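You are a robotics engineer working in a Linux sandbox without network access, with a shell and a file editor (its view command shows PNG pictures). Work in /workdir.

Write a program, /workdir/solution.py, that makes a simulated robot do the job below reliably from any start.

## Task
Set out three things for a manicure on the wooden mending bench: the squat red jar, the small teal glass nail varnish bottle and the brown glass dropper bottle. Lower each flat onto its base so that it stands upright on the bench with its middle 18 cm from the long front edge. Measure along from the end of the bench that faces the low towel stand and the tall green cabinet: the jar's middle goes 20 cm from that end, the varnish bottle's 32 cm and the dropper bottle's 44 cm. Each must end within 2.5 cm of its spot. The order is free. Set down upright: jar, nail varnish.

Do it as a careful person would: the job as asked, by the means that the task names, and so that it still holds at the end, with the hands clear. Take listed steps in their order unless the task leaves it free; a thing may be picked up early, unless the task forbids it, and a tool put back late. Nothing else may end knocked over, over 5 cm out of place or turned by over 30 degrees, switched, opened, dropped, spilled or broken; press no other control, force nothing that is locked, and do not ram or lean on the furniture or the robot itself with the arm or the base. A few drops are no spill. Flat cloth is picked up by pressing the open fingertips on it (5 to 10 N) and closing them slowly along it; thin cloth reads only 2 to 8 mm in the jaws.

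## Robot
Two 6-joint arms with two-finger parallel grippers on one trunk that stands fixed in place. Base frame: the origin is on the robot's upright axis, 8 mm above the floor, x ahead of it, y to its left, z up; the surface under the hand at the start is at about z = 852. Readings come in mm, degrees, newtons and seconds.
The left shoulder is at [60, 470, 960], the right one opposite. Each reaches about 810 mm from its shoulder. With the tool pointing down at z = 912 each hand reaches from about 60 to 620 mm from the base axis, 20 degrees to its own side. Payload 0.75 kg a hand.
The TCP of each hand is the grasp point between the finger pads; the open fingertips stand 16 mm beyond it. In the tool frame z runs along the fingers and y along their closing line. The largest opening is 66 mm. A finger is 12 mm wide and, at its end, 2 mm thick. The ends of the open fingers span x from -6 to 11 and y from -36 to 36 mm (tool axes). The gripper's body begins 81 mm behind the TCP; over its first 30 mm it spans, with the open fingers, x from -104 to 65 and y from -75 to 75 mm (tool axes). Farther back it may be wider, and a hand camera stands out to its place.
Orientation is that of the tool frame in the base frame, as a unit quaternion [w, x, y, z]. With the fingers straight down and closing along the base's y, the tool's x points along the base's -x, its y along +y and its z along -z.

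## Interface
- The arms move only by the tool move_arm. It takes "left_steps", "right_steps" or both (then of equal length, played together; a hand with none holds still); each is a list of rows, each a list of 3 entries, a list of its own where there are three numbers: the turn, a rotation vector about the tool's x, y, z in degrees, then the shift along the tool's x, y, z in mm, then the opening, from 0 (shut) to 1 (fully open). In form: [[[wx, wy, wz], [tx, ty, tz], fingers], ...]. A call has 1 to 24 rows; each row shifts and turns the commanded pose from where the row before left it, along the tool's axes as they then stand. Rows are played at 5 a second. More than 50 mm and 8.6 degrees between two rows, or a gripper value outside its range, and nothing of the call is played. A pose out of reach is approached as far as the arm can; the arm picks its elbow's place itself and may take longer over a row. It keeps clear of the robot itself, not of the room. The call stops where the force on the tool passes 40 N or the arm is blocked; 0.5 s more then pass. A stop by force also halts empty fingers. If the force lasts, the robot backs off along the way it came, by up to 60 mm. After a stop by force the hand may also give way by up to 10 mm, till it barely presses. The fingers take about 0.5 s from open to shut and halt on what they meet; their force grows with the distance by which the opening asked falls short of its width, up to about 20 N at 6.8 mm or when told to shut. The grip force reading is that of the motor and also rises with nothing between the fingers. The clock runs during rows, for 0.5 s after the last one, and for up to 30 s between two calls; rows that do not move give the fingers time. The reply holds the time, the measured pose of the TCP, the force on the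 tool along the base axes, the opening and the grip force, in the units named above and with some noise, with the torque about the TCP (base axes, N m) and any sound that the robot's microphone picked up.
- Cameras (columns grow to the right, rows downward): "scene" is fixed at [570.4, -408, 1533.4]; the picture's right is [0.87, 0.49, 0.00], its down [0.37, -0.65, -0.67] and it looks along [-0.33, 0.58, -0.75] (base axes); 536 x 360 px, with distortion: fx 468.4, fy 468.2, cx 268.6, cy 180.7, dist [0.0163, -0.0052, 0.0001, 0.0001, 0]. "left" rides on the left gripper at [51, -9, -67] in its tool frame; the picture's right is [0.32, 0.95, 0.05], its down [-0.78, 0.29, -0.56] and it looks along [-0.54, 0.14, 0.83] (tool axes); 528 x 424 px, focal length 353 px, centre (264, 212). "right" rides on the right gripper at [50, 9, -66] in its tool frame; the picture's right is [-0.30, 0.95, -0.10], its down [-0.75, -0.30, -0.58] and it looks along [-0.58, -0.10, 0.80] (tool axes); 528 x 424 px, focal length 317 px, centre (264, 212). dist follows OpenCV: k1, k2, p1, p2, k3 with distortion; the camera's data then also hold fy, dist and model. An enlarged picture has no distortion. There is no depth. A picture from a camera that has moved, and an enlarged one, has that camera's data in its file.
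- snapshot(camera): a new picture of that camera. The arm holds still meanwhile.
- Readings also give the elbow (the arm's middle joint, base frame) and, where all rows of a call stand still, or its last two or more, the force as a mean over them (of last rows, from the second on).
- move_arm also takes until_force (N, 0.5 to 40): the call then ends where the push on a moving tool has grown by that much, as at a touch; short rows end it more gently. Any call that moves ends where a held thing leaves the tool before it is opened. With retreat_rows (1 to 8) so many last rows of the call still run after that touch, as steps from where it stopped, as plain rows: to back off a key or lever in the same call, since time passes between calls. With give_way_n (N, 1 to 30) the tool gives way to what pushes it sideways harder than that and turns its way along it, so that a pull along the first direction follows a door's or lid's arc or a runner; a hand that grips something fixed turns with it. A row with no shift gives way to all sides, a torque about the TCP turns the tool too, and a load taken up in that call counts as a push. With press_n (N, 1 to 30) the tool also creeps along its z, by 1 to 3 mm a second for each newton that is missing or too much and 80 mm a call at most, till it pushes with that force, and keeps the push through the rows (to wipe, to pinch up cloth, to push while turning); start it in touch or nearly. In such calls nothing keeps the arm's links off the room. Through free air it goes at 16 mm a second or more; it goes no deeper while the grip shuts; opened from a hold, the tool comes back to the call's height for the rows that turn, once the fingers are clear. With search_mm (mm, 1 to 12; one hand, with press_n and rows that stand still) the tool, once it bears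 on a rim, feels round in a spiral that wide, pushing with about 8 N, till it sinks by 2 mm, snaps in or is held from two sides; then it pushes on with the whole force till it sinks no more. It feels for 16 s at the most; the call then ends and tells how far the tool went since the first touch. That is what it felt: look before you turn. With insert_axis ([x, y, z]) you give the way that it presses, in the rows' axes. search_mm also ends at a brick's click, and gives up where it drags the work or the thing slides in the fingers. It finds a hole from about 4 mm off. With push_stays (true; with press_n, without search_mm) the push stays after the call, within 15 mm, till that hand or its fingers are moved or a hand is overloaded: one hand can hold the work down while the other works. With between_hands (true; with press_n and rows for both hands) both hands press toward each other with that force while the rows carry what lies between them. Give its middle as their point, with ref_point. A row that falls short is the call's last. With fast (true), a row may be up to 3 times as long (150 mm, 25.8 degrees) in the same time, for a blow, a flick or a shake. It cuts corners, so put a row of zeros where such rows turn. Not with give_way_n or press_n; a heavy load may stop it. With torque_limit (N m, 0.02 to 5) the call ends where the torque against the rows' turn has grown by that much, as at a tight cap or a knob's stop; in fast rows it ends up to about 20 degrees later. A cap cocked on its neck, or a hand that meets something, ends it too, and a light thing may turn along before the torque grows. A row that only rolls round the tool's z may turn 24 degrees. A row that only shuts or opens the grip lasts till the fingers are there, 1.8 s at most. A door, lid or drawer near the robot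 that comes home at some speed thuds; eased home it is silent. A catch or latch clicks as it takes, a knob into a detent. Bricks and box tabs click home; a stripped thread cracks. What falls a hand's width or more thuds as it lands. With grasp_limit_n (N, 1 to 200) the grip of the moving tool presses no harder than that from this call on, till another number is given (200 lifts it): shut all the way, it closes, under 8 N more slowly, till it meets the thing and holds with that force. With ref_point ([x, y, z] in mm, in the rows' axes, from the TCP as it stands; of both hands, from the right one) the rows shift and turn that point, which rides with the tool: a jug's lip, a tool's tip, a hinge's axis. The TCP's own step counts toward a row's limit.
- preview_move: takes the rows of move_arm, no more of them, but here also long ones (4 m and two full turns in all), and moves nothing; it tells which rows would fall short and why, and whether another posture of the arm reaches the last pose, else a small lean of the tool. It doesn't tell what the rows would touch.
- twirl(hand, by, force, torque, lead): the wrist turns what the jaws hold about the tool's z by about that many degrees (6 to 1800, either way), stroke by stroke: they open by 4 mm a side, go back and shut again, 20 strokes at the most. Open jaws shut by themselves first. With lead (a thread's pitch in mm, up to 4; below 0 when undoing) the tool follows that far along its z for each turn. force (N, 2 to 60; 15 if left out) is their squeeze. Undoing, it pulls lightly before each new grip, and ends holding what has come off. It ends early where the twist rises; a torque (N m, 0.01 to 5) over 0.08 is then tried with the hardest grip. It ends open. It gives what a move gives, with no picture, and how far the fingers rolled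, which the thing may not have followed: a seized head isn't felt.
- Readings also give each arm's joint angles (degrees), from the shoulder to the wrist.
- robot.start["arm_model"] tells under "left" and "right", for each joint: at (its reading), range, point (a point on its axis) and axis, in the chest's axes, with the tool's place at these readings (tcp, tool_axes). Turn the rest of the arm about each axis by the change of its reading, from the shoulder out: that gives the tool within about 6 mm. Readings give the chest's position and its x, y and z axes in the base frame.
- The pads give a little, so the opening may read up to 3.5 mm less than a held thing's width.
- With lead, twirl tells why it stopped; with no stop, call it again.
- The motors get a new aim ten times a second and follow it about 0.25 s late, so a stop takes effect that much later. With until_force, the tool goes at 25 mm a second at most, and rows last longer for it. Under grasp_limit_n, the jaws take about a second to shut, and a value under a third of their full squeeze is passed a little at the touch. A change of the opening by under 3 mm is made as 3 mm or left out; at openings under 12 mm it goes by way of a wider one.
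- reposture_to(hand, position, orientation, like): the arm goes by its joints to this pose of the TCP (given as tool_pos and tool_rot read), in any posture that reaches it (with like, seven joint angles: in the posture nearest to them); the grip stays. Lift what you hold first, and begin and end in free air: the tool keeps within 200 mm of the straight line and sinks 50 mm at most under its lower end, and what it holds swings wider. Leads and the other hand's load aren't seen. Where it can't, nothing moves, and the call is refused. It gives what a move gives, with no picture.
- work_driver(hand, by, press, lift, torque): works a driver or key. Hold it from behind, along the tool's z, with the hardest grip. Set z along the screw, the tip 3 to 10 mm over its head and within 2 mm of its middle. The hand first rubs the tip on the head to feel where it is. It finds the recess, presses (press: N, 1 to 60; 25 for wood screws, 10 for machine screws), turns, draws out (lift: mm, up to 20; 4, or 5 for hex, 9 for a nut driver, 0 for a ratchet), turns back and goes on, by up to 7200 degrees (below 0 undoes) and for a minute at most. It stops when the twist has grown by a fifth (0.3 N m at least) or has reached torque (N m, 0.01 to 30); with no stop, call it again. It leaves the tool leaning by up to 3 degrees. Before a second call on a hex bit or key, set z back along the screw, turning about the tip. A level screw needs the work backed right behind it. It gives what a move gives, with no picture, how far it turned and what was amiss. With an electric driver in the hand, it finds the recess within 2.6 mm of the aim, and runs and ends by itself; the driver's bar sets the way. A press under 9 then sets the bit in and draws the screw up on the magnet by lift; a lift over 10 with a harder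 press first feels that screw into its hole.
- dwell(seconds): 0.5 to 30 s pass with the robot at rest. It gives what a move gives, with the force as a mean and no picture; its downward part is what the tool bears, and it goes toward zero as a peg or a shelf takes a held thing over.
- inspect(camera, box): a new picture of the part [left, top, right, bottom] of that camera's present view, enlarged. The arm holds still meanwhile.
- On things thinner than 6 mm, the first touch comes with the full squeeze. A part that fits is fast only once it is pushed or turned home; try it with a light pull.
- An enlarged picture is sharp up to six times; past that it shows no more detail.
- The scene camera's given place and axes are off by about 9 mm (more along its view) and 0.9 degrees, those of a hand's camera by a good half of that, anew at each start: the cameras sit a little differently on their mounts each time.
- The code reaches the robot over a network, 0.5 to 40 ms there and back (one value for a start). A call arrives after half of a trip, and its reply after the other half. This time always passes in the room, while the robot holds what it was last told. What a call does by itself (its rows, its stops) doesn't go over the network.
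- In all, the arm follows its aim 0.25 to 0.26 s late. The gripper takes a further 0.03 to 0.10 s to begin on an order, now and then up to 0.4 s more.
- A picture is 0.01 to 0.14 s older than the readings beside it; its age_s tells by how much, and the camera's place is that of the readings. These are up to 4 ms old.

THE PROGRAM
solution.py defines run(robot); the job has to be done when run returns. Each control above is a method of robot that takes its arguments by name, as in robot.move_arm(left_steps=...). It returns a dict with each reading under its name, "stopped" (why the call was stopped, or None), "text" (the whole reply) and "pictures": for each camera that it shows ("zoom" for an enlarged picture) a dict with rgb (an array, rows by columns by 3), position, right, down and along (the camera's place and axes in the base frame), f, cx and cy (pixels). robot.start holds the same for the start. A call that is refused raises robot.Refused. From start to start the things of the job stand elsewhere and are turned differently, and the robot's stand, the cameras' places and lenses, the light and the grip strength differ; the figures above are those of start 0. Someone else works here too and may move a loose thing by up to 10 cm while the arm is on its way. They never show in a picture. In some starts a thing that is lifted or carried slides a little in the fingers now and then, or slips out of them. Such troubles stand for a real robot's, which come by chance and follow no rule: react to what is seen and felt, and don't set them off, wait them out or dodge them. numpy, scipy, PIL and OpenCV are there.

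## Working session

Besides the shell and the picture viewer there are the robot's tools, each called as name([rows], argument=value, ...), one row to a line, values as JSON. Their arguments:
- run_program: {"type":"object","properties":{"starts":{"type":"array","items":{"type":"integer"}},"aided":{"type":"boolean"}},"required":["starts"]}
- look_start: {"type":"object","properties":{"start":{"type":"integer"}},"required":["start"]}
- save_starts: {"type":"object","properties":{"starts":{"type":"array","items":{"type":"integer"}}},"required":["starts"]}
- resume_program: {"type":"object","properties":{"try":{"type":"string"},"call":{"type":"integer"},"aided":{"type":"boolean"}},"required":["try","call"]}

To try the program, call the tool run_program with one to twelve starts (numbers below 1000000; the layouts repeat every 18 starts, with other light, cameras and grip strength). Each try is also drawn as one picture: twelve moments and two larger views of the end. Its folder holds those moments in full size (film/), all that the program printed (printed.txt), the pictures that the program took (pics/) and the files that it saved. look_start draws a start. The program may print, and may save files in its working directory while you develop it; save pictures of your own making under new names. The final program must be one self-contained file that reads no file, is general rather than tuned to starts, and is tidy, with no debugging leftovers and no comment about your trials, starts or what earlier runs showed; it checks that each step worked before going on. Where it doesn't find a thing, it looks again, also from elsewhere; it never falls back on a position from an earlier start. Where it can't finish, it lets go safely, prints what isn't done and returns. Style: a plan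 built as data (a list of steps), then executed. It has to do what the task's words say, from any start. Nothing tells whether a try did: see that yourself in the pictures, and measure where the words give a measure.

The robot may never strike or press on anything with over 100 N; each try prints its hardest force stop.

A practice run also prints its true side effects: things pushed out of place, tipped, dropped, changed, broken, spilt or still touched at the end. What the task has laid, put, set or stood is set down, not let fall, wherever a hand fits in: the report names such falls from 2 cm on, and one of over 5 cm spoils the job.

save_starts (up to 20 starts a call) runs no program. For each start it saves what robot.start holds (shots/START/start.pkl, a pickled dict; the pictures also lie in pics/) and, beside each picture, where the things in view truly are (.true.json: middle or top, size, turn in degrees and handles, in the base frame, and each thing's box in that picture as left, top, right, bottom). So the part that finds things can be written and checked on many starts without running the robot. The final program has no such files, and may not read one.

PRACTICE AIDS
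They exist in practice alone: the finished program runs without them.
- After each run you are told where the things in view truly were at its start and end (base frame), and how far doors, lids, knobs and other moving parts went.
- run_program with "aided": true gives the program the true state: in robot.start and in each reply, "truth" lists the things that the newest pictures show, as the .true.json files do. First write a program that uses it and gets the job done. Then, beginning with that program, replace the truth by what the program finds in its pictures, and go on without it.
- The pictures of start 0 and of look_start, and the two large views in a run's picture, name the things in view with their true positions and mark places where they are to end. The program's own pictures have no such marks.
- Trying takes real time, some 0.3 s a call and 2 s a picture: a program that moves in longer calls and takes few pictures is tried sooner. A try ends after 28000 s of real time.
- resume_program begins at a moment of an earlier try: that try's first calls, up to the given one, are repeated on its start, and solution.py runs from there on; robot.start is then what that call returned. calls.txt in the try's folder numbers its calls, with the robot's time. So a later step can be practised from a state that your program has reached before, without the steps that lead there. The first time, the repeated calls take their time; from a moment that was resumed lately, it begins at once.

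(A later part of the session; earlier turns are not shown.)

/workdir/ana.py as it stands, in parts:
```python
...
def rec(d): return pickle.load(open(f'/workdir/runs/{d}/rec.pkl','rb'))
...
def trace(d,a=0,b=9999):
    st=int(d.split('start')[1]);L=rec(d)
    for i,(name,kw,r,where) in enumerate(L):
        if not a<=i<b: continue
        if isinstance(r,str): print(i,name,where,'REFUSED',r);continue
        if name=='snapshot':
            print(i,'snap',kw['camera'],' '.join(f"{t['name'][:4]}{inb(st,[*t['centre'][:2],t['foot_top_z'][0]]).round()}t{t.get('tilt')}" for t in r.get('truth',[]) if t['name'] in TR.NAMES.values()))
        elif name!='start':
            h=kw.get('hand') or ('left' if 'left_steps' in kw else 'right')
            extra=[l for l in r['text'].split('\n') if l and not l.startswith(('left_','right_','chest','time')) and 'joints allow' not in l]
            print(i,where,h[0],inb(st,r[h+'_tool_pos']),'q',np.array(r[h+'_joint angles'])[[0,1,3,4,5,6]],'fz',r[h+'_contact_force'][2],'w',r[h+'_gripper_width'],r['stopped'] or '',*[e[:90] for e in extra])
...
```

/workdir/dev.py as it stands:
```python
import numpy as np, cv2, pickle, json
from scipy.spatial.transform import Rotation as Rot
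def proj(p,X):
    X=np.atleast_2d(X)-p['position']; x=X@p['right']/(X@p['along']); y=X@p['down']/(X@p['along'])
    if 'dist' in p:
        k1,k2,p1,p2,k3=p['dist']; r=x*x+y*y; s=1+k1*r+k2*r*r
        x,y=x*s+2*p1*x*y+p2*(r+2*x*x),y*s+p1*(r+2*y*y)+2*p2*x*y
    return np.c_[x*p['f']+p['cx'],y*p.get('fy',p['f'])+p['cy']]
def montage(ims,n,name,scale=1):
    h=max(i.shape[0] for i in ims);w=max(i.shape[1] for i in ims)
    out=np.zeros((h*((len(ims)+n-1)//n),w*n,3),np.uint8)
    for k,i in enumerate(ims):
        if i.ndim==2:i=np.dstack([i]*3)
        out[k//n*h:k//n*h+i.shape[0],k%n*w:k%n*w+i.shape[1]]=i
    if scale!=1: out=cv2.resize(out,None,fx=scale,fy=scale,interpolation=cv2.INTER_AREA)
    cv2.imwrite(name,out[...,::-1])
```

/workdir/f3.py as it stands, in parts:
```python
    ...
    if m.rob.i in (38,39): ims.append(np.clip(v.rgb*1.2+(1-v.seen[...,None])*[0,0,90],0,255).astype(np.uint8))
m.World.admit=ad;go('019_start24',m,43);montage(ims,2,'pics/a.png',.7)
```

```bash
cd /workdir && cat src/b_see.py
```

```text
# ---------------------------------------------------------------- pictures

FULL_OPENING = 66
# Outline of a finger as its hand's camera sees it: tool x, distance outward of the jaw, tool z.
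FINGER = np.array([[18, 20.4, -30], [8.2, 1.5, 16], [8.2, 0, 16], [-1.7, 0, 16], [-17, 3.9, -30]])


def finger_outline(side, opening):
    return (FINGER + [0, opening / 2, 0]) * [1, side, 1]


def sampled(image, pixels):
    return cv2.remap(image, np.ascontiguousarray(pixels, np.float32), None, cv2.INTER_LINEAR)


def filled(shape, corners):
    mask = np.zeros(shape, np.uint8)
    return cv2.fillPoly(mask, [np.round(corners * 8).astype(np.int32)], 1, shift=3)


def grown(mask, pixels):
    return cv2.dilate(mask, cv2.getStructuringElement(cv2.MORPH_ELLIPSE, (2 * pixels + 1,) * 2))


class View:
    """One picture, freed of distortion, with the readings that go with it."""

    def __init__(self, camera, picture, arm=None):
        self.camera = camera
        self.focal = np.array([picture["f"], picture.get("fy", picture["f"])], float)
        self.centre = np.array([picture["cx"], picture["cy"]]) - 0.5
        rgb = np.asarray(picture["rgb"], np.float32)
        seen = np.ones(rgb.shape[:2], np.float32)
        if picture.get("dist") is not None:
            lens = np.vstack([np.c_[np.diag(self.focal), self.centre], [0, 0, 1]])
            bend = np.asarray(picture["dist"], float)
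            rgb, seen = cv2.undistort(rgb, lens, bend), cv2.undistort(seen, lens, bend)
        self.rgb = cv2.GaussianBlur(rgb, (0, 0), 0.7)
        self.light = self.rgb[..., 0] + self.rgb[..., 1]
        self.seen = (seen > 0.99).astype(np.float32)
        axes = np.column_stack([picture[k] for k in ("right", "down", "along")])
        self.eye = pose(picture["position"], Rotation.from_matrix(axes).as_matrix())
        self.tool = None
        if arm:
            self.tool, self.opening, self.jacobian = arm.tool, arm.opening, arm.jacobian()
            self.eye = np.linalg.inv(self.tool) @ self.eye
        self.likeness = {}

    def drop_picture(self):
        self.rgb = self.light = self.seen = self.likeness = None

    def project(self, eye, points):
        local = (points - eye[:3, 3]) @ eye[:3, :3]
        return local[..., :2] / np.maximum(local[..., 2:], 5) * self.focal + self.centre

    def scale(self, eye, point):
        """Pixels per mm at a point."""
        return self.focal[0] / max((point - eye[:3, 3]) @ eye[:3, 2], 5)

    def shows(self, pixels):
        return sampled(self.seen, pixels[None])[0] > 0.99

    def blank_out(self, eye, points, radius):
        for point in points:
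            pixel = self.project(eye, point).astype(int).tolist()
            cv2.circle(self.seen, pixel, int(radius * self.scale(eye, point)), 0, cv2.FILLED)

    def sort_colours(self, bench_pixels):
        """Rate each pixel for each colour, relative to the wood, so that the light drops out."""
        colours = sampled(self.rgb, bench_pixels[None])[0][self.shows(bench_pixels)]
        if len(colours) < 20:
            colours = self.rgb[self.seen > 0]
        wood = np.median(colours[colours[:, 0] >= np.percentile(colours[:, 0], 30)], axis=0)
        floor = 0.04 * wood[0]
        r, g, b = np.log((self.rgb + floor) / (wood + floor)).astype(np.float32).transpose(2, 0, 1)
        warm, cold = r - g, b - g
        dark = ramp(r, -0.6, -1.0) * ramp(warm, 0.35, 0.15) * ramp(warm, -0.6, -0.4)
        brown = ramp(g, -0.5, -0.85) * ramp(warm, -0.05, 0.1) * ramp(r, -0.2, -0.45)
        likeness = {
            "dark": dark,
            "grey": np.maximum(dark, ramp(b - r, 0.2, 0.35) * ramp(warm, -0.6, -0.4)),
            "red": ramp(warm, 0.25, 0.5) * ramp(r, -1.4, -0.9),
            "teal": ramp(warm, -0.12, -0.27) * ramp(cold, -0.12, -0.02),
            "brown": brown,
            "wood": ramp(abs(warm), 0.22, 0.14) * ramp(abs(cold), 0.3, 0.18) * ramp(r, -0.9, -0.6),
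        }
        self.likeness = {colour: rate * self.seen for colour, rate in likeness.items()}

    def gradients(self):
        """Which way each colour gets lighter (about 1 long at an edge), and where edges are."""
        logs = np.log(cv2.GaussianBlur(self.rgb, (0, 0), 2) + 40)
        slopes = np.dstack(np.gradient(logs, axis=(0, 1)))
        steepness = length(slopes)
        edges = (steepness - cv2.GaussianBlur(steepness, (0, 0), 5)) * self.seen > 0.008
        return slopes * (self.seen / np.hypot(steepness, 0.02))[..., None], edges

    def find_edges(self, pixels, normals, reach):
        """Move each pixel along its normal to the nearest clear step from dark to light."""
        steps = np.linspace(-reach - 1, reach + 1, int(4 * reach) + 5)
        lines = pixels[:, None] + steps[:, None] * normals[:, None]
        outer = sampled(self.light, lines + 0.75 * normals[:, None])
        inner = sampled(self.light, lines - 0.75 * normals[:, None])
        rise = (outer - inner) / (outer.max(axis=1, keepdims=True) + 20)
        peaks = (rise[:, 1:-1] >= rise[:, :-2]) & (rise[:, 1:-1] > rise[:, 2:])
        merit = peaks * rise[:, 1:-1] * np.exp(-(steps[1:-1] / reach) ** 2)
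        best, rows = merit.argmax(axis=1) + 1, np.arange(len(pixels))
        before, top, after = (rise[rows, best + k] for k in (-1, 0, 1))
        fine = np.clip((after - before) / np.maximum(4 * top - 2 * before - 2 * after, 1e-6), -1, 1)
        found = pixels + (steps[best] + fine * (steps[1] - steps[0]))[:, None] * normals
        return found, (merit.max(axis=1) > 0.025) & self.shows(found)


def part_hulls(view, eye, thing, frame):
    """For each part, the points of the thing that span its outline, and their pixels."""
    angles = np.linspace(0, 2 * np.pi, 36, endpoint=False)
    circle = np.c_[np.cos(angles), np.sin(angles), np.zeros_like(angles)]
    hulls = []
    for part in thing.parts:
        points = np.vstack([circle * r + UP * z for z, r in part.profile])
        pixels = view.project(eye, carried(frame, points))
        order = cv2.convexHull(pixels.astype(np.float32), returnPoints=False)[:, 0]
        hulls.append((points[order], pixels[order]))
    return hulls


def outward_normals(corners):
    sides = np.roll(corners, -1, axis=0) - corners
    return sides[:, ::-1] * [1, -1] / (length(sides)[:, None] + 1e-9)


def silhouette(view, eye, thing, frame):
    """Evenly spread points of the thing on its outline, their normals and their slack."""
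    hulls = part_hulls(view, eye, thing, frame)
    spacing = max(2.5 * view.scale(eye, carried(frame, UP * thing.height / 2)), 1.5)
    found = []
    for part, (points, pixels) in zip(thing.parts, hulls):
        points, ring = np.vstack([points, points[:1]]), np.vstack([pixels, pixels[:1]])
        way = np.r_[0, np.cumsum(length(np.diff(ring, axis=0)))]
        stops = np.linspace(0, way[-1], min(int(way[-1] / spacing) + 1, 150), endpoint=False)
        spread = np.column_stack([np.interp(stops, way, column) for column in points.T])
        normals = outward_normals(pixels)[np.searchsorted(way[1:-1], stops, side="right")]
        beyond = view.project(eye, carried(frame, spread)) + 1.5 * normals
        free = np.ones(len(stops), bool)
        for _, other in hulls:
            free &= ((beyond[:, None] - other) * outward_normals(other)).sum(-1).max(axis=1) > 0
        found.append(np.c_[spread, normals, np.full(len(stops), part.slack)][free])
    found = np.vstack(found)
    return found[:, :3], found[:, 3:5], found[:, 5]


def level_shift(eye, ray, point):
    """The shift that takes a point onto a line of sight: on the level, unless that is too flat."""
    toward = point - eye[:3, 3]
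    if ray[2] < -0.45 * length(ray):
        return ray * toward[2] / ray[2] - toward
    return ray * length(toward) / length(ray) - toward


def match(view, eye, thing, frame, reach):
    """Slide a drawing of the thing over the picture: best score and the level shift to it."""
    middle = carried(frame, UP * thing.height / 2)
    scale, pixel = view.scale(eye, middle), view.project(eye, middle)
    border = (reach + thing.radius) * scale
    if scale > 9 or (abs(pixel - view.centre) > view.centre + min(border, 250)).any():
        return 0.0, np.zeros(3)
    zoom = min(1.0, 0.8 / scale)
    hulls = [pixels * zoom for _, pixels in part_hulls(view, eye, thing, frame)]
    corner = np.vstack(hulls).min(axis=0) - 6
    size = np.minimum(np.vstack(hulls).max(axis=0) - corner + 7, 300).astype(int)
    slide = int(reach * scale * zoom) + 1
    warp = np.c_[np.eye(2) * zoom, slide - corner]

    def overlap(image, mask):
        window = cv2.warpAffine(image, warp, tuple(int(n) for n in size + 2 * slide))
        return np.maximum(cv2.matchTemplate(window, mask.astype(np.float32), cv2.TM_CCORR), 0)

    masks, whole = {}, np.zeros(size[::-1], np.uint8)
    near_first = -1 if (eye[:3, 3] - middle) @ frame[:3, 2] > 0 else 1
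    for part, hull in list(zip(thing.parts, hulls))[::near_first]:
        mask = filled(whole.shape, hull - corner) & ~whole
        masks[part.colour] = masks.get(part.colour, 0) | mask
        whole |= mask
    around = 1 - grown(whole, 1)
    total, weights = 0.0, 1e-6
    for colour, mask in masks.items():
        if colour in view.likeness:
            rim = grown(mask, 4) & around
            area = overlap(view.seen, mask)
            inside = overlap(view.likeness[colour], mask) / (area + 1)
            outside = overlap(view.likeness[colour], rim) / (overlap(view.seen, rim) + 1)
            total = total + np.sqrt(area) * np.log(np.maximum(inside - outside, 0.02))
            weights = weights + np.sqrt(area)
    score = np.exp(total / weights) * ramp(overlap(view.seen, whole) / (whole.sum() + 1), 0.2, 0.7)
    _, best, _, where = cv2.minMaxLoc(score)
    pixel = pixel + (np.array(where) - slide) / zoom
    return best, level_shift(eye, eye[:3, :3] @ [*(pixel - view.centre) / view.focal, 1], middle)


def surface_marks(view, eye, thing, frame):
    """Points of a thing at which a picture shows edges, and the gradients there."""
    gradients, edges = view.gradients()
    rows, columns = 2 * np.argwhere(edges[::2, ::2]).T
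    rays = np.c_[(np.c_[columns, rows] - view.centre) / view.focal, np.ones(len(rows))]
    points = carried(np.linalg.inv(frame) @ eye, rays[:, None] * np.arange(20, 170.0)[:, None])
    z, profile = points[..., 2], np.vstack([part.profile for part in thing.parts])
    outside = np.max([length(points[..., :2]) - np.interp(z, *profile.T), -z, z - thing.height], 0)
    hits = np.flatnonzero(outside.min(axis=1) < 1.5)
    hits = hits[::len(hits) // 400 + 1]
    return points[hits, np.maximum(outside[hits], 0).argmin(axis=1)], gradients[rows, columns][hits]


def find_slide(view, eye, points, gradients):
    """How marked points have slid and pivoted between the pads; None if they aren't found."""
    now, _ = view.gradients()

    def agreement(pivot, shifts):
        pixels = view.project(eye, points @ turn([0, pivot, 0]).T + shifts[:, None])
        return sum(sampled(now[..., k:k + 3], pixels).reshape(len(shifts), -1)
                   @ gradients[:, k:k + 3].ravel() for k in (0, 3)) / np.sum(gradients ** 2)

    unmoved = agreement(0, np.zeros((1, 3)))[0] if len(points) > 30 else 1
    if unmoved > 0.7:
        return np.eye(4)
    pivots, shifts = np.arange(-30, 31, 2), np.mgrid[-12:19, :1, -6:27].reshape(3, -1).T
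    scores = np.array([agreement(pivot, shifts) for pivot in pivots])
    if scores.max() < max(unmoved + 0.15, 0.33):
        return np.eye(4) if unmoved > 0.5 else None
    i, j = np.unravel_index(scores.argmax(), scores.shape)
    return pose(shifts[j], turn([0, pivots[i], 0]))


# ---------------------------------------------------------------- the fit

CELL, MAP = 2.5, (160, 360)    # size and number of the cells in maps of the bench top


@dataclass(eq=False)
class Outline:
    """Points of a body, and where a picture shows the edge that they lie on."""
    view: View
    body: object       # "bench", "fingers" or a Thing
    points: np.ndarray
    pixels: np.ndarray
    normals: np.ndarray
    noise: np.ndarray
    place: object = "loose"    # key of the unknown that tells where the thing is
    slopes: dict = field(default_factory=dict)


@dataclass(eq=False)
class Sighting:
    """A thing as one picture shows it."""
    outline: Outline
    shift: np.ndarray  # from where it was sought
    score: float


class Fit:
    """Unknown poses, sizes and errors, fitted to outlines by robust least squares.

    bench          the corner of its top and its turn, in the base frame
    mount, swell   how a camera sits off its given pose, and how its blur shifts edges
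    joints, offset an arm's steady errors, in its joints and at its tool
    play           its further error in one picture
    size, place    of a thing; "loose" is its free pose while one picture is traced
    """

    def __init__(self):
        self.value, self.prior = {}, {}
        self.loose_frame = np.eye(4)

    def declare(self, key, spread, mean=0.0):
        spread = np.array(spread, float)
        self.value[key] = np.zeros_like(spread) + mean
        self.prior[key] = (self.value[key].copy(), spread)

    def base(self):
        """The robot's base frame."""
        return np.linalg.inv(pose(self.value["bench"][:3], turn(UP * self.value["bench"][3])))

    def true_tool(self, hand, reading, jacobian, view):
        """The true pose of a tool, given that its arm has the same play as in that view."""
        error = jacobian @ self.value["joints", hand] + self.value["offset", hand]
        return self.base() @ nudged(reading, error + self.value.get(("play", view), 0))

    def mount(self, view):
        """The camera's true pose on its tool, or in the base frame."""
        return nudged(view.eye, self.value["mount", view.camera])

    def eye(self, view):
        if view.tool is None:
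            return self.base() @ self.mount(view)
        return self.true_tool(view.camera, view.tool, view.jacobian, view) @ self.mount(view)

    def stretch(self, thing):
        size, slim = 1 + self.value["size", thing]
        return np.diag([size, size, size * slim, 1])

    def frame(self, thing, place):
        """A thing's frame, given the key of its place."""
        if place == "loose":
            return nudged(self.loose_frame, self.value[place])
        return resting(thing, self.value[place])

    def unknowns(self, outline):
        view = outline.view
        keys = [("mount", view.camera), ("swell", view.camera)]
        if outline.body != "fingers":
            keys.append("bench")
            if view.tool is not None:
                keys += [("joints", view.camera), ("offset", view.camera), ("play", view)]
            if outline.body != "bench":
                keys += [("size", outline.body), outline.place]
        return keys

    def misfit(self, outline):
        view, body, points = outline.view, outline.body, outline.points
        if isinstance(body, Thing):
            points = carried(self.frame(body, outline.place) @ self.stretch(body), points)
< truncated lines 322-323 >
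...1)
        return (gaps + self.value["swell", view.camera]) / outline.noise

    def slopes(self, outline, key):
        if key not in outline.slopes:
            value, base, columns = self.value[key], self.misfit(outline), []
            for i, step in enumerate(self.prior[key][1] * 1e-3):
                value[i] += step
                columns.append((self.misfit(outline) - base) / step)
                value[i] -= step
            outline.slopes[key] = np.column_stack(columns)
        return outline.slopes[key]

    def solve(self, outlines, keys=None, leeways=(30, 10, 4, 2, 2)):
        """One Gauss-Newton round for each leeway: a misfit beyond it counts for little."""
        keys = keys or list(dict.fromkeys(k for o in outlines for k in self.unknowns(o)))
        ends = np.cumsum([len(self.value[key]) for key in keys])
        slots = {k: np.arange(end - len(self.value[k]), end) for k, end in zip(keys, ends)}
        mean, spread = (np.concatenate([self.prior[key][i] for key in keys]) for i in (0, 1))
        for leeway in leeways:
            normal = np.diag(spread ** -2)
            pull = (mean - np.concatenate([self.value[key] for key in keys])) / spread ** 2
            for outline in outlines:
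                own = [key for key in self.unknowns(outline) if key in slots]
                slopes = np.hstack([self.slopes(outline, key) for key in own])
                misfit, index = self.misfit(outline), np.concatenate([slots[key] for key in own])
                weights = min(1, 12 / len(misfit)) / (1 + (misfit / leeway) ** 2)
                normal[np.ix_(index, index)] += slopes.T * weights @ slopes
                pull[index] -= slopes.T @ (weights * misfit)
            change = np.linalg.solve(normal, pull)
            for key in keys:
                self.value[key] += change[slots[key]]


class World(Fit):
    """What the robot knows of the bench, the things and itself."""

    def __init__(self):
        super().__init__()
        self.outlines, self.places, self.bare_wood = [], {}, None
        self.declare("bench", [200, 200, 12, 10], mean=[280, -380, 857, 0])
        self.declare(("mount", "scene"), [6, 6, 8, 0.6, 0.6, 0.6])
        self.declare(("swell", "scene"), [0.3])
        for hand in HANDS:
            self.declare(("mount", hand), [3.5, 3.5, 4, 0.3, 0.3, 0.3])
            self.declare(("swell", hand), [0.3])
            self.declare(("joints", hand), [1, 1, 1, 2, 2, 2])
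            self.declare(("offset", hand), [5, 5, 5, 2, 2, 2])
        for thing in THINGS:
            self.declare(("size", thing), thing.spread)

    def place(self, thing):
        return self.value[self.places[thing]].copy()

    def cover(self, view, thing, frame, without=None):
        """Mask of the pixels that a thing in this frame covers, leaving out parts of one colour."""
        hulls = part_hulls(view, self.eye(view), thing, frame @ self.stretch(thing))
        return np.max([filled(view.seen.shape, pixels) for part, (_, pixels)
                       in zip(thing.parts, hulls) if part.colour != without], axis=0)

    def admit(self, view):
        """Give a new picture its unknowns, blank out the fingers and rate its colours."""
        if view.tool is not None:
            self.declare(("play", view), [1.5, 1.5, 1.5, 0.5, 0.5, 0.5])
            for side in (-1, 1):
                corners = view.project(self.mount(view), finger_outline(side, view.opening))
                corners[0] += 4 * (corners[0] - corners[1])
                corners[4] += 4 * (corners[4] - corners[3])
                view.seen *= 1 - grown(filled(view.seen.shape, corners), 5)
        top = np.mgrid[60:340:12, 60:760:12, 0:1].reshape(3, -1).T
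        view.sort_colours(view.project(self.eye(view), top))

    def trace_fingers(self, views):
        """Find how a hand's camera sits from its fingers, which are dark in all its views."""
        view = copy.copy(views[0])
        view.light = np.percentile([v.light for v in views], 85, axis=0).astype(np.float32)
        key = ("mount", view.camera)
        points, normals = [], []
        for side in (-1, 1):
            corners = finger_outline(side, view.opening)
            outward = -side * outward_normals(view.project(view.eye, corners))
            for i, first, last in ((0, 0.4, 0.95), (2, 0.2, 0.8), (3, 0.05, 0.6)):
                shares = np.linspace(first, last, 10)[:, None]
                points += list(corners[i] + shares * (corners[i + 1] - corners[i]))
                normals += [outward[i]] * len(shares)
        points, normals = np.array(points), np.array(normals)
        shifts = np.mgrid[-14:15, -14:15, -16:17:2].reshape(3, -1).T
        pixels = view.project(view.eye, points - shifts[:, None])
        light = np.log(cv2.GaussianBlur(view.light, (0, 0), 2) + 20)
        outer, inner = sampled(light, pixels + 4 * normals), sampled(light, pixels - 4 * normals)
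        contrast = np.clip(outer - inner, -0.7, 0.7) * (np.minimum(outer, inner) > 0)
        self.value[key][:3] = shifts[contrast.sum(axis=1).argmax()]
        for reach in (6, 3, 2):
            pixels = view.project(self.mount(view), points)
            pixels, good = view.find_edges(pixels, normals, reach)
            if good.mean() < 0.5:
                self.value[key][:] = 0
                return False
            outline = Outline(view, "fingers", points[good], pixels[good], normals[good], 0.4)
            self.solve([outline], [key], (reach * 2, reach))
        self.outlines.append(outline)
        return True

    def trace_bench(self, view, edge, reach):
        """Outline of the front edge (0) or the end (1), sought within reach of its last fit."""
        eye = self.eye(view)
        if eye[edge, 3] < 45 - reach:
            return None    # from outside, the side of the top would pass for the top
        inward, onward = np.eye(3)[edge], np.eye(3)[1 - edge]
        stops = np.arange(8.0, (900, 480)[edge], 6)
        across = np.arange(-reach - 120.0, reach + 120, 2)
        pixels = view.project(eye, stops[:, None, None] * onward + across[:, None] * inward)
        wood, seen = sampled(view.likeness["wood"], pixels), sampled(view.seen, pixels)
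        light = np.log(sampled(view.light, pixels) + 20)
        step = np.clip(np.roll(light, -2, axis=1) - np.roll(light, 2, axis=1), 0, 0.6) / 0.6
        wide = ndimage.uniform_filter1d(wood, 15, axis=1)
        step *= np.roll(wide, -9, axis=1) * (1 - 0.7 * np.roll(wide, 9, axis=1))
        step *= ndimage.minimum_filter1d(seen, 9, axis=1) > 0.99
        if not step.any():
            return None
        pivot = np.average(stops, weights=step.max(axis=1))
        offsets = np.flatnonzero(abs(across) <= reach)
        best, line = 0, None
        for slope in np.arange(-0.3, 0.3, 0.005):
            columns = offsets + np.round(slope * (stops[:, None] - pivot) / 2).astype(int)
            votes = np.take_along_axis(step, np.clip(columns, 0, len(across) - 1), 1).sum(axis=0)
            if votes.max() > best:
                best, line = votes.max(), across[offsets[votes.argmax()]] + slope * (stops - pivot)
        if best < 12:
            return None
        points = stops[:, None] * onward + line[:, None] * inward
        points = points[view.shows(view.project(eye, points))]
        pixels = view.project(eye, points)
        normal = outward_normals(pixels[[0, -1]])[0]
        normal *= np.sign(normal @ (view.project(eye, points[0] + inward) - pixels[0]))
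        normals = np.tile(normal, (len(points), 1))
        pixels, good = view.find_edges(pixels, normals, 4)
        if good.sum() >= 12:
            straight = cv2.fitLine(pixels[good].astype(np.float32), cv2.DIST_WELSCH, 1, 0.01, 0.01)
            dx, dy, x, y = straight.ravel()
            good &= abs((pixels - [x, y]) @ [dy, -dx]) < 1
        if good.sum() < max(16, len(good) / 2) or length(np.ptp(pixels[good], axis=0)) < 100:
            return None
        return Outline(view, "bench", (points * onward)[good], pixels[good], normals[good], 0.7)

    def find_bench(self, views, known):
        """Fit the front edge and the end, ever more narrowly; False unless both are seen twice."""
        others = [o for o in self.outlines if o.body != "bench" or o.view not in views]
        for reach in (60,) if known else (180, 90, 60):
            edges = [list(filter(None, (self.trace_bench(view, edge, reach) for view in views)))
                     for edge in (0, 1)]
            if not all(edges):
                return False
            self.outlines = others + edges[0] + edges[1]
            if reach > 90:
                self.solve(edges[0] + edges[1], ["bench"], (1000, 300, 100, 30))
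            else:
                self.refine()
        return min(map(len, edges)) >= 2

    def refine(self):
        """Fit everything to everything, and drop the outlines that disagree with the rest."""
        while self.outlines:
            self.solve(self.outlines)
            misfits = [np.median(abs(self.misfit(outline))) for outline in self.outlines]
            if max(misfits) < 2.5:
                return
            del self.outlines[np.argmax(misfits)]

    def trace_thing(self, view, thing, frame, reach):
        """Find the thing within reach of a frame and fit its outline; None if it isn't there."""
        eye, size = self.eye(view), self.value["size", thing].copy()
        sought = carried(frame @ self.stretch(thing), UP * thing.height / 2)
        for within in (reach, min(reach, 12)):
            score, shift = match(view, eye, thing, frame @ self.stretch(thing), within)
            frame = shifted(frame, shift)
        if score < 0.3:
            return None
        self.loose_frame = frame
        self.declare("loose", [15, 15, 15, 3, 3, 3])
        scale = view.scale(eye, carried(frame, UP * thing.height / 2))
        share = 0
        for within in (4, 3, 2, 1.2):
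            shape = frame @ self.stretch(thing)
            points, normals, slack = silhouette(view, eye, thing, shape)
            pixels = view.project(eye, carried(shape, points))
            pixels, good = view.find_edges(pixels, normals, max(within * scale, 2))
            if good.sum() < 12:
                share = 0
                break
            noise = np.hypot(0.5, slack[good] * scale)
            outline = Outline(view, thing, points[good], pixels[good], normals[good], noise)
            self.solve([outline], ["loose", ("size", thing)], (2 * within, within))
            frame = self.frame(thing, "loose")
            share = (abs(self.misfit(outline)) < 2).sum() / len(points)
        middle = carried(frame @ self.stretch(thing), UP * thing.height / 2)
        self.value["size", thing] = size
        if share < 0.4:
            return None
        return Sighting(outline, level_shift(eye, middle - eye[:3, 3], sought), score * share)

    def candidates(self, view, thing, places):
        """The likeliest places of a thing in one picture, sought around the given ones."""
        eye, stretch = self.eye(view), self.stretch(thing)
        matches = [(*match(view, eye, thing, resting(thing, place) @ stretch, 70), place)
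                   for place in places]
        matches.sort(key=lambda found: -found[0])
        return [displaced(place, shift) for score, shift, place in matches[:3] if score > 0.25]

    def best_place(self, thing, views, places):
        """Score, place and sightings for the place on which the pictures agree best."""
        tried, found = [], [(0, None, [])]
        for place in (place for view in views for place in self.candidates(view, thing, places)):
            if all(length(place - other) > 12 for other in tried):
                tried.append(place)
                frame = resting(thing, place)
                seen = list(filter(None, (self.trace_thing(v, thing, frame, 25) for v in views)))
                found.append((sum(sighting.score for sighting in seen), place, seen))
        return max(found, key=lambda entry: entry[0])

    def find_thing(self, thing, views):
        """Seek a thing all over the bench, standing or else lying; it has to be seen twice."""
        standing = np.mgrid[50:400:100, 50:900:100].reshape(2, -1).T
        lying = np.mgrid[50:400:100, 50:900:100, 0:360:20].reshape(3, -1).T
        best = self.best_place(thing, views, standing)
        if best[0] < 2.2:
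            best = max(best, self.best_place(thing, views, lying), key=lambda entry: entry[0])
        score, place, seen = best
        if len(seen) < 2 or score < 0.9:
            return False
        self.settle(thing, displaced(place, np.median([s.shift for s in seen], axis=0)))
        for sighting in seen:
            self.record(sighting)
        return True

    def settle(self, thing, place):
        """Start a new unknown for a thing's place, leaving older outlines with the old one."""
        self.places[thing] = ("place", len(self.value))
        self.declare(self.places[thing], [30] * len(place), place)

    def record(self, sighting):
        outline = sighting.outline
        outline.place, outline.slopes = self.places[outline.body], {}
        self.outlines.append(outline)

    def follow(self, view, thing):
        """Update a thing's place from a new picture. Gives how far it has moved, if that shows."""
        place = self.place(thing)
        frame = resting(thing, place)
        scale = view.scale(self.eye(view), [*place[:2], thing.radius])
        sighting = self.trace_thing(view, thing, frame, 30)
        found = sighting and sighting.score > 0.28
        if sighting and length(sighting.shift) < 4 + 8 / scale:
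            if found:
                self.record(sighting)
            return 0
        cover = self.cover(view, thing, frame, "label") > 0
        if cover.sum() / scale ** 2 < thing.radius * 30 or view.seen[cover].mean() < 0.8:
            return None
        if not found:
            return np.inf if view.likeness["wood"][cover].mean() > 0.7 else None
        if scale > 1.5:
            self.settle(thing, displaced(place, sighting.shift))
            self.record(sighting)
        return length(sighting.shift) - 8 / scale

    def map_bare_wood(self, views):
        """Map the bench top: how far each point is from the edges and from other belongings."""
        points = np.mgrid[:MAP[0], :MAP[1], :1][..., 0].transpose(1, 2, 0) * CELL
        other = np.zeros(MAP)
        for view in views:
            votes = view.seen * (0.6 - view.likeness["wood"])
            for thing in self.places:
                votes *= 1 - grown(self.cover(view, thing, resting(thing, self.place(thing))), 6)
            other += sampled(votes, view.project(self.eye(view), points))
        for thing in self.places:    # deep shadows
            other[length(points[..., :2] - self.place(thing)[:2]) < thing.radius + 45] = 0
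        other[:int(30 / CELL)] = other[:, :int(30 / CELL)] = 1
        self.bare_wood = cv2.distanceTransform(np.uint8(other < 0.3), cv2.DIST_L2, 5) * CELL
```

```bash
cd /workdir && python ana.py 024_start1014 33 44; python ana.py 024_start1014 93 103; python ana.py 024_start1014 300 308; python - <<'E'
from replay import *
L=ana.rec('024_start1014')
ims=[]
for i,(name,kw,r,w) in enumerate(L):
    if name=='snapshot' and (35<=i<=41 or 95<=i<=101) and kw['camera']!='scene':
        im=cv2.imdecode(r['pictures'][kw['camera']]['rgb'],1);cv2.putText(im,str(i)+kw['camera'],(5,35),0,1.2,(255,255,0),2);ims.append(im)
montage(ims,3,'pics/a.png',.9)
E
```

```text
33 approach>move>glide r [162.9 280.4  47.8] q [41.1 17.4 97.1  1.5 52.5  3. ] fz 5.7 w 59.9 
34 snap right face[218. 480.  -0.]t0 nail[113. 593.  -0.]t0 drop[162. 276.  -0.]t0
35 grip>set_jaws r [162.9 280.4  47.1] q [41.2 17.4 97.3  1.2 52.1  3.2] fz 4.2 w 30.5 
36 snap right face[218. 480.  -0.]t0 nail[113. 593.  -0.]t0 drop[162. 277.  -0.]t0
37 lift>move>glide r [163.4 281.9  65. ] q [41.3 16.3 95.2  1.3 55.4  3.1] fz -6.7 w 30.2 
38 snap scene face[218. 480.  -0.]t0 nail[113. 593.  -0.]t0 drop[162. 278.   2.]t1
39 snap left face[218. 480.  -0.]t0 nail[113. 593.  -0.]t0 drop[162. 278.   2.]t1
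40 snap right face[218. 480.  -0.]t0 nail[113. 593.  -0.]t0 drop[162. 278.   2.]t1
41 give_up>lower>move>glide r [163.2 282.1  79.3] q [41.5 14.5 95.3  0.8 55.5  3.9] fz -0.7 w 30.2 
42 give_up>lower>move>glide r [162.6 282.1  72.3] q [41.6 15.  96.   0.6 54.3  4.1] fz 5.4 w 30.2 
43 give_up>lower r [163.  282.6  69.8] q [41.6 15.2 96.2  0.6 53.9  4.1] fz 5.6 w 30.2 
93 approach>move>glide r [163.2 283.2  46.9] q [ 38.7  18.4  95.9   9.1  53.9 -33. ] fz 6.5 w 61.3 
94 snap right face[218. 480.  -0.]t0 nail[113. 593.  -0.]t0 drop[164. 279.  -0.]t0
95 grip>set_jaws r [162.2 284.3  45.3] q [ 38.8  18.7  95.9   9.4  53.9 -32.9] fz 3.0 w 30.5 
96 snap right face[218. 480.  -0.]t0 nail[113. 593.  -0.]t0 drop[162. 280.  -0.]t0
97 lift>move>glide r [163.  283.8  64. ] q [ 38.8  17.1  94.4   8.7  56.5 -31.7] fz -8.9 w 31.4 
98 snap scene face[218. 480.  -0.]t0 nail[113. 593.  -0.]t0 drop[163. 280.  -0.]t0
99 snap left face[218. 480.  -0.]t0 nail[113. 593.  -0.]t0 drop[163. 280.  -0.]t0
100 snap right face[218. 480.  -0.]t0 nail[113. 593.  -0.]t0 drop[163. 280.  -0.]t0
101 give_up>lower>move>glide r [163.5 284.7  78.9] q [ 38.7  16.6  92.1   8.7  59.7 -31.9] fz -9.5 w 30.2 
102 give_up>lower>move>glide r [163.3 284.8  71.7] q [ 38.8  16.9  93.1   8.9  58.3 -32.1] fz 5.6 w 30.2 
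300 approach>move>glide l [115.7 591.3  54.6] q [ 43.6  10.9 107.5   2.   39.1  -7.1] fz 0.0 w 45.6 
301 snap left face[184. 204.  -0.]t0 nail[113. 593.  -0.]t0 drop[183. 438.  -0.]t0
302 grip>set_jaws l [117.6 590.3  55. ] q [ 43.5  11.1 107.3   2.3  38.8  -7.3] fz -0.1 w 14.3 
303 snap left face[184. 204.  -0.]t0 nail[114. 593.   0.]t0 drop[183. 438.  -0.]t0
304 lift>move>glide l [119.9 589.2  73.1] q [ 43.5   9.8 105.2   2.   41.8  -7. ] fz -0.3 w 0.0 stopped in row 5 (left hand): the held thing left the tool; the commanded pose is now the measured one stopped in row 5 (left hand): the held thing left the tool; the commanded pose is now the 
305 give_up>let_go>move>glide l [120.  589.6  73. ] q [ 43.5   9.8 105.2   1.9  41.8  -7.3] fz -2.2 w 0.0 stopped in row 1 (left hand): the held thing left the tool; the commanded pose is now the measured one stopped in row 1 (left hand): the held thing left the tool; the commanded pose is now the 
306 give_up>let_go>move>glide l [116.4 595.  108.3] q [ 43.2   5.5 104.4   1.8  45.3  -7.4] fz -10.5 w 0.0 
307 give_up>let_go>move>glide l [106.7 602.9 126.3] q [ 43.2   2.3 104.8   1.6  48.4  -7. ] fz -2.4 w 0.0 
```

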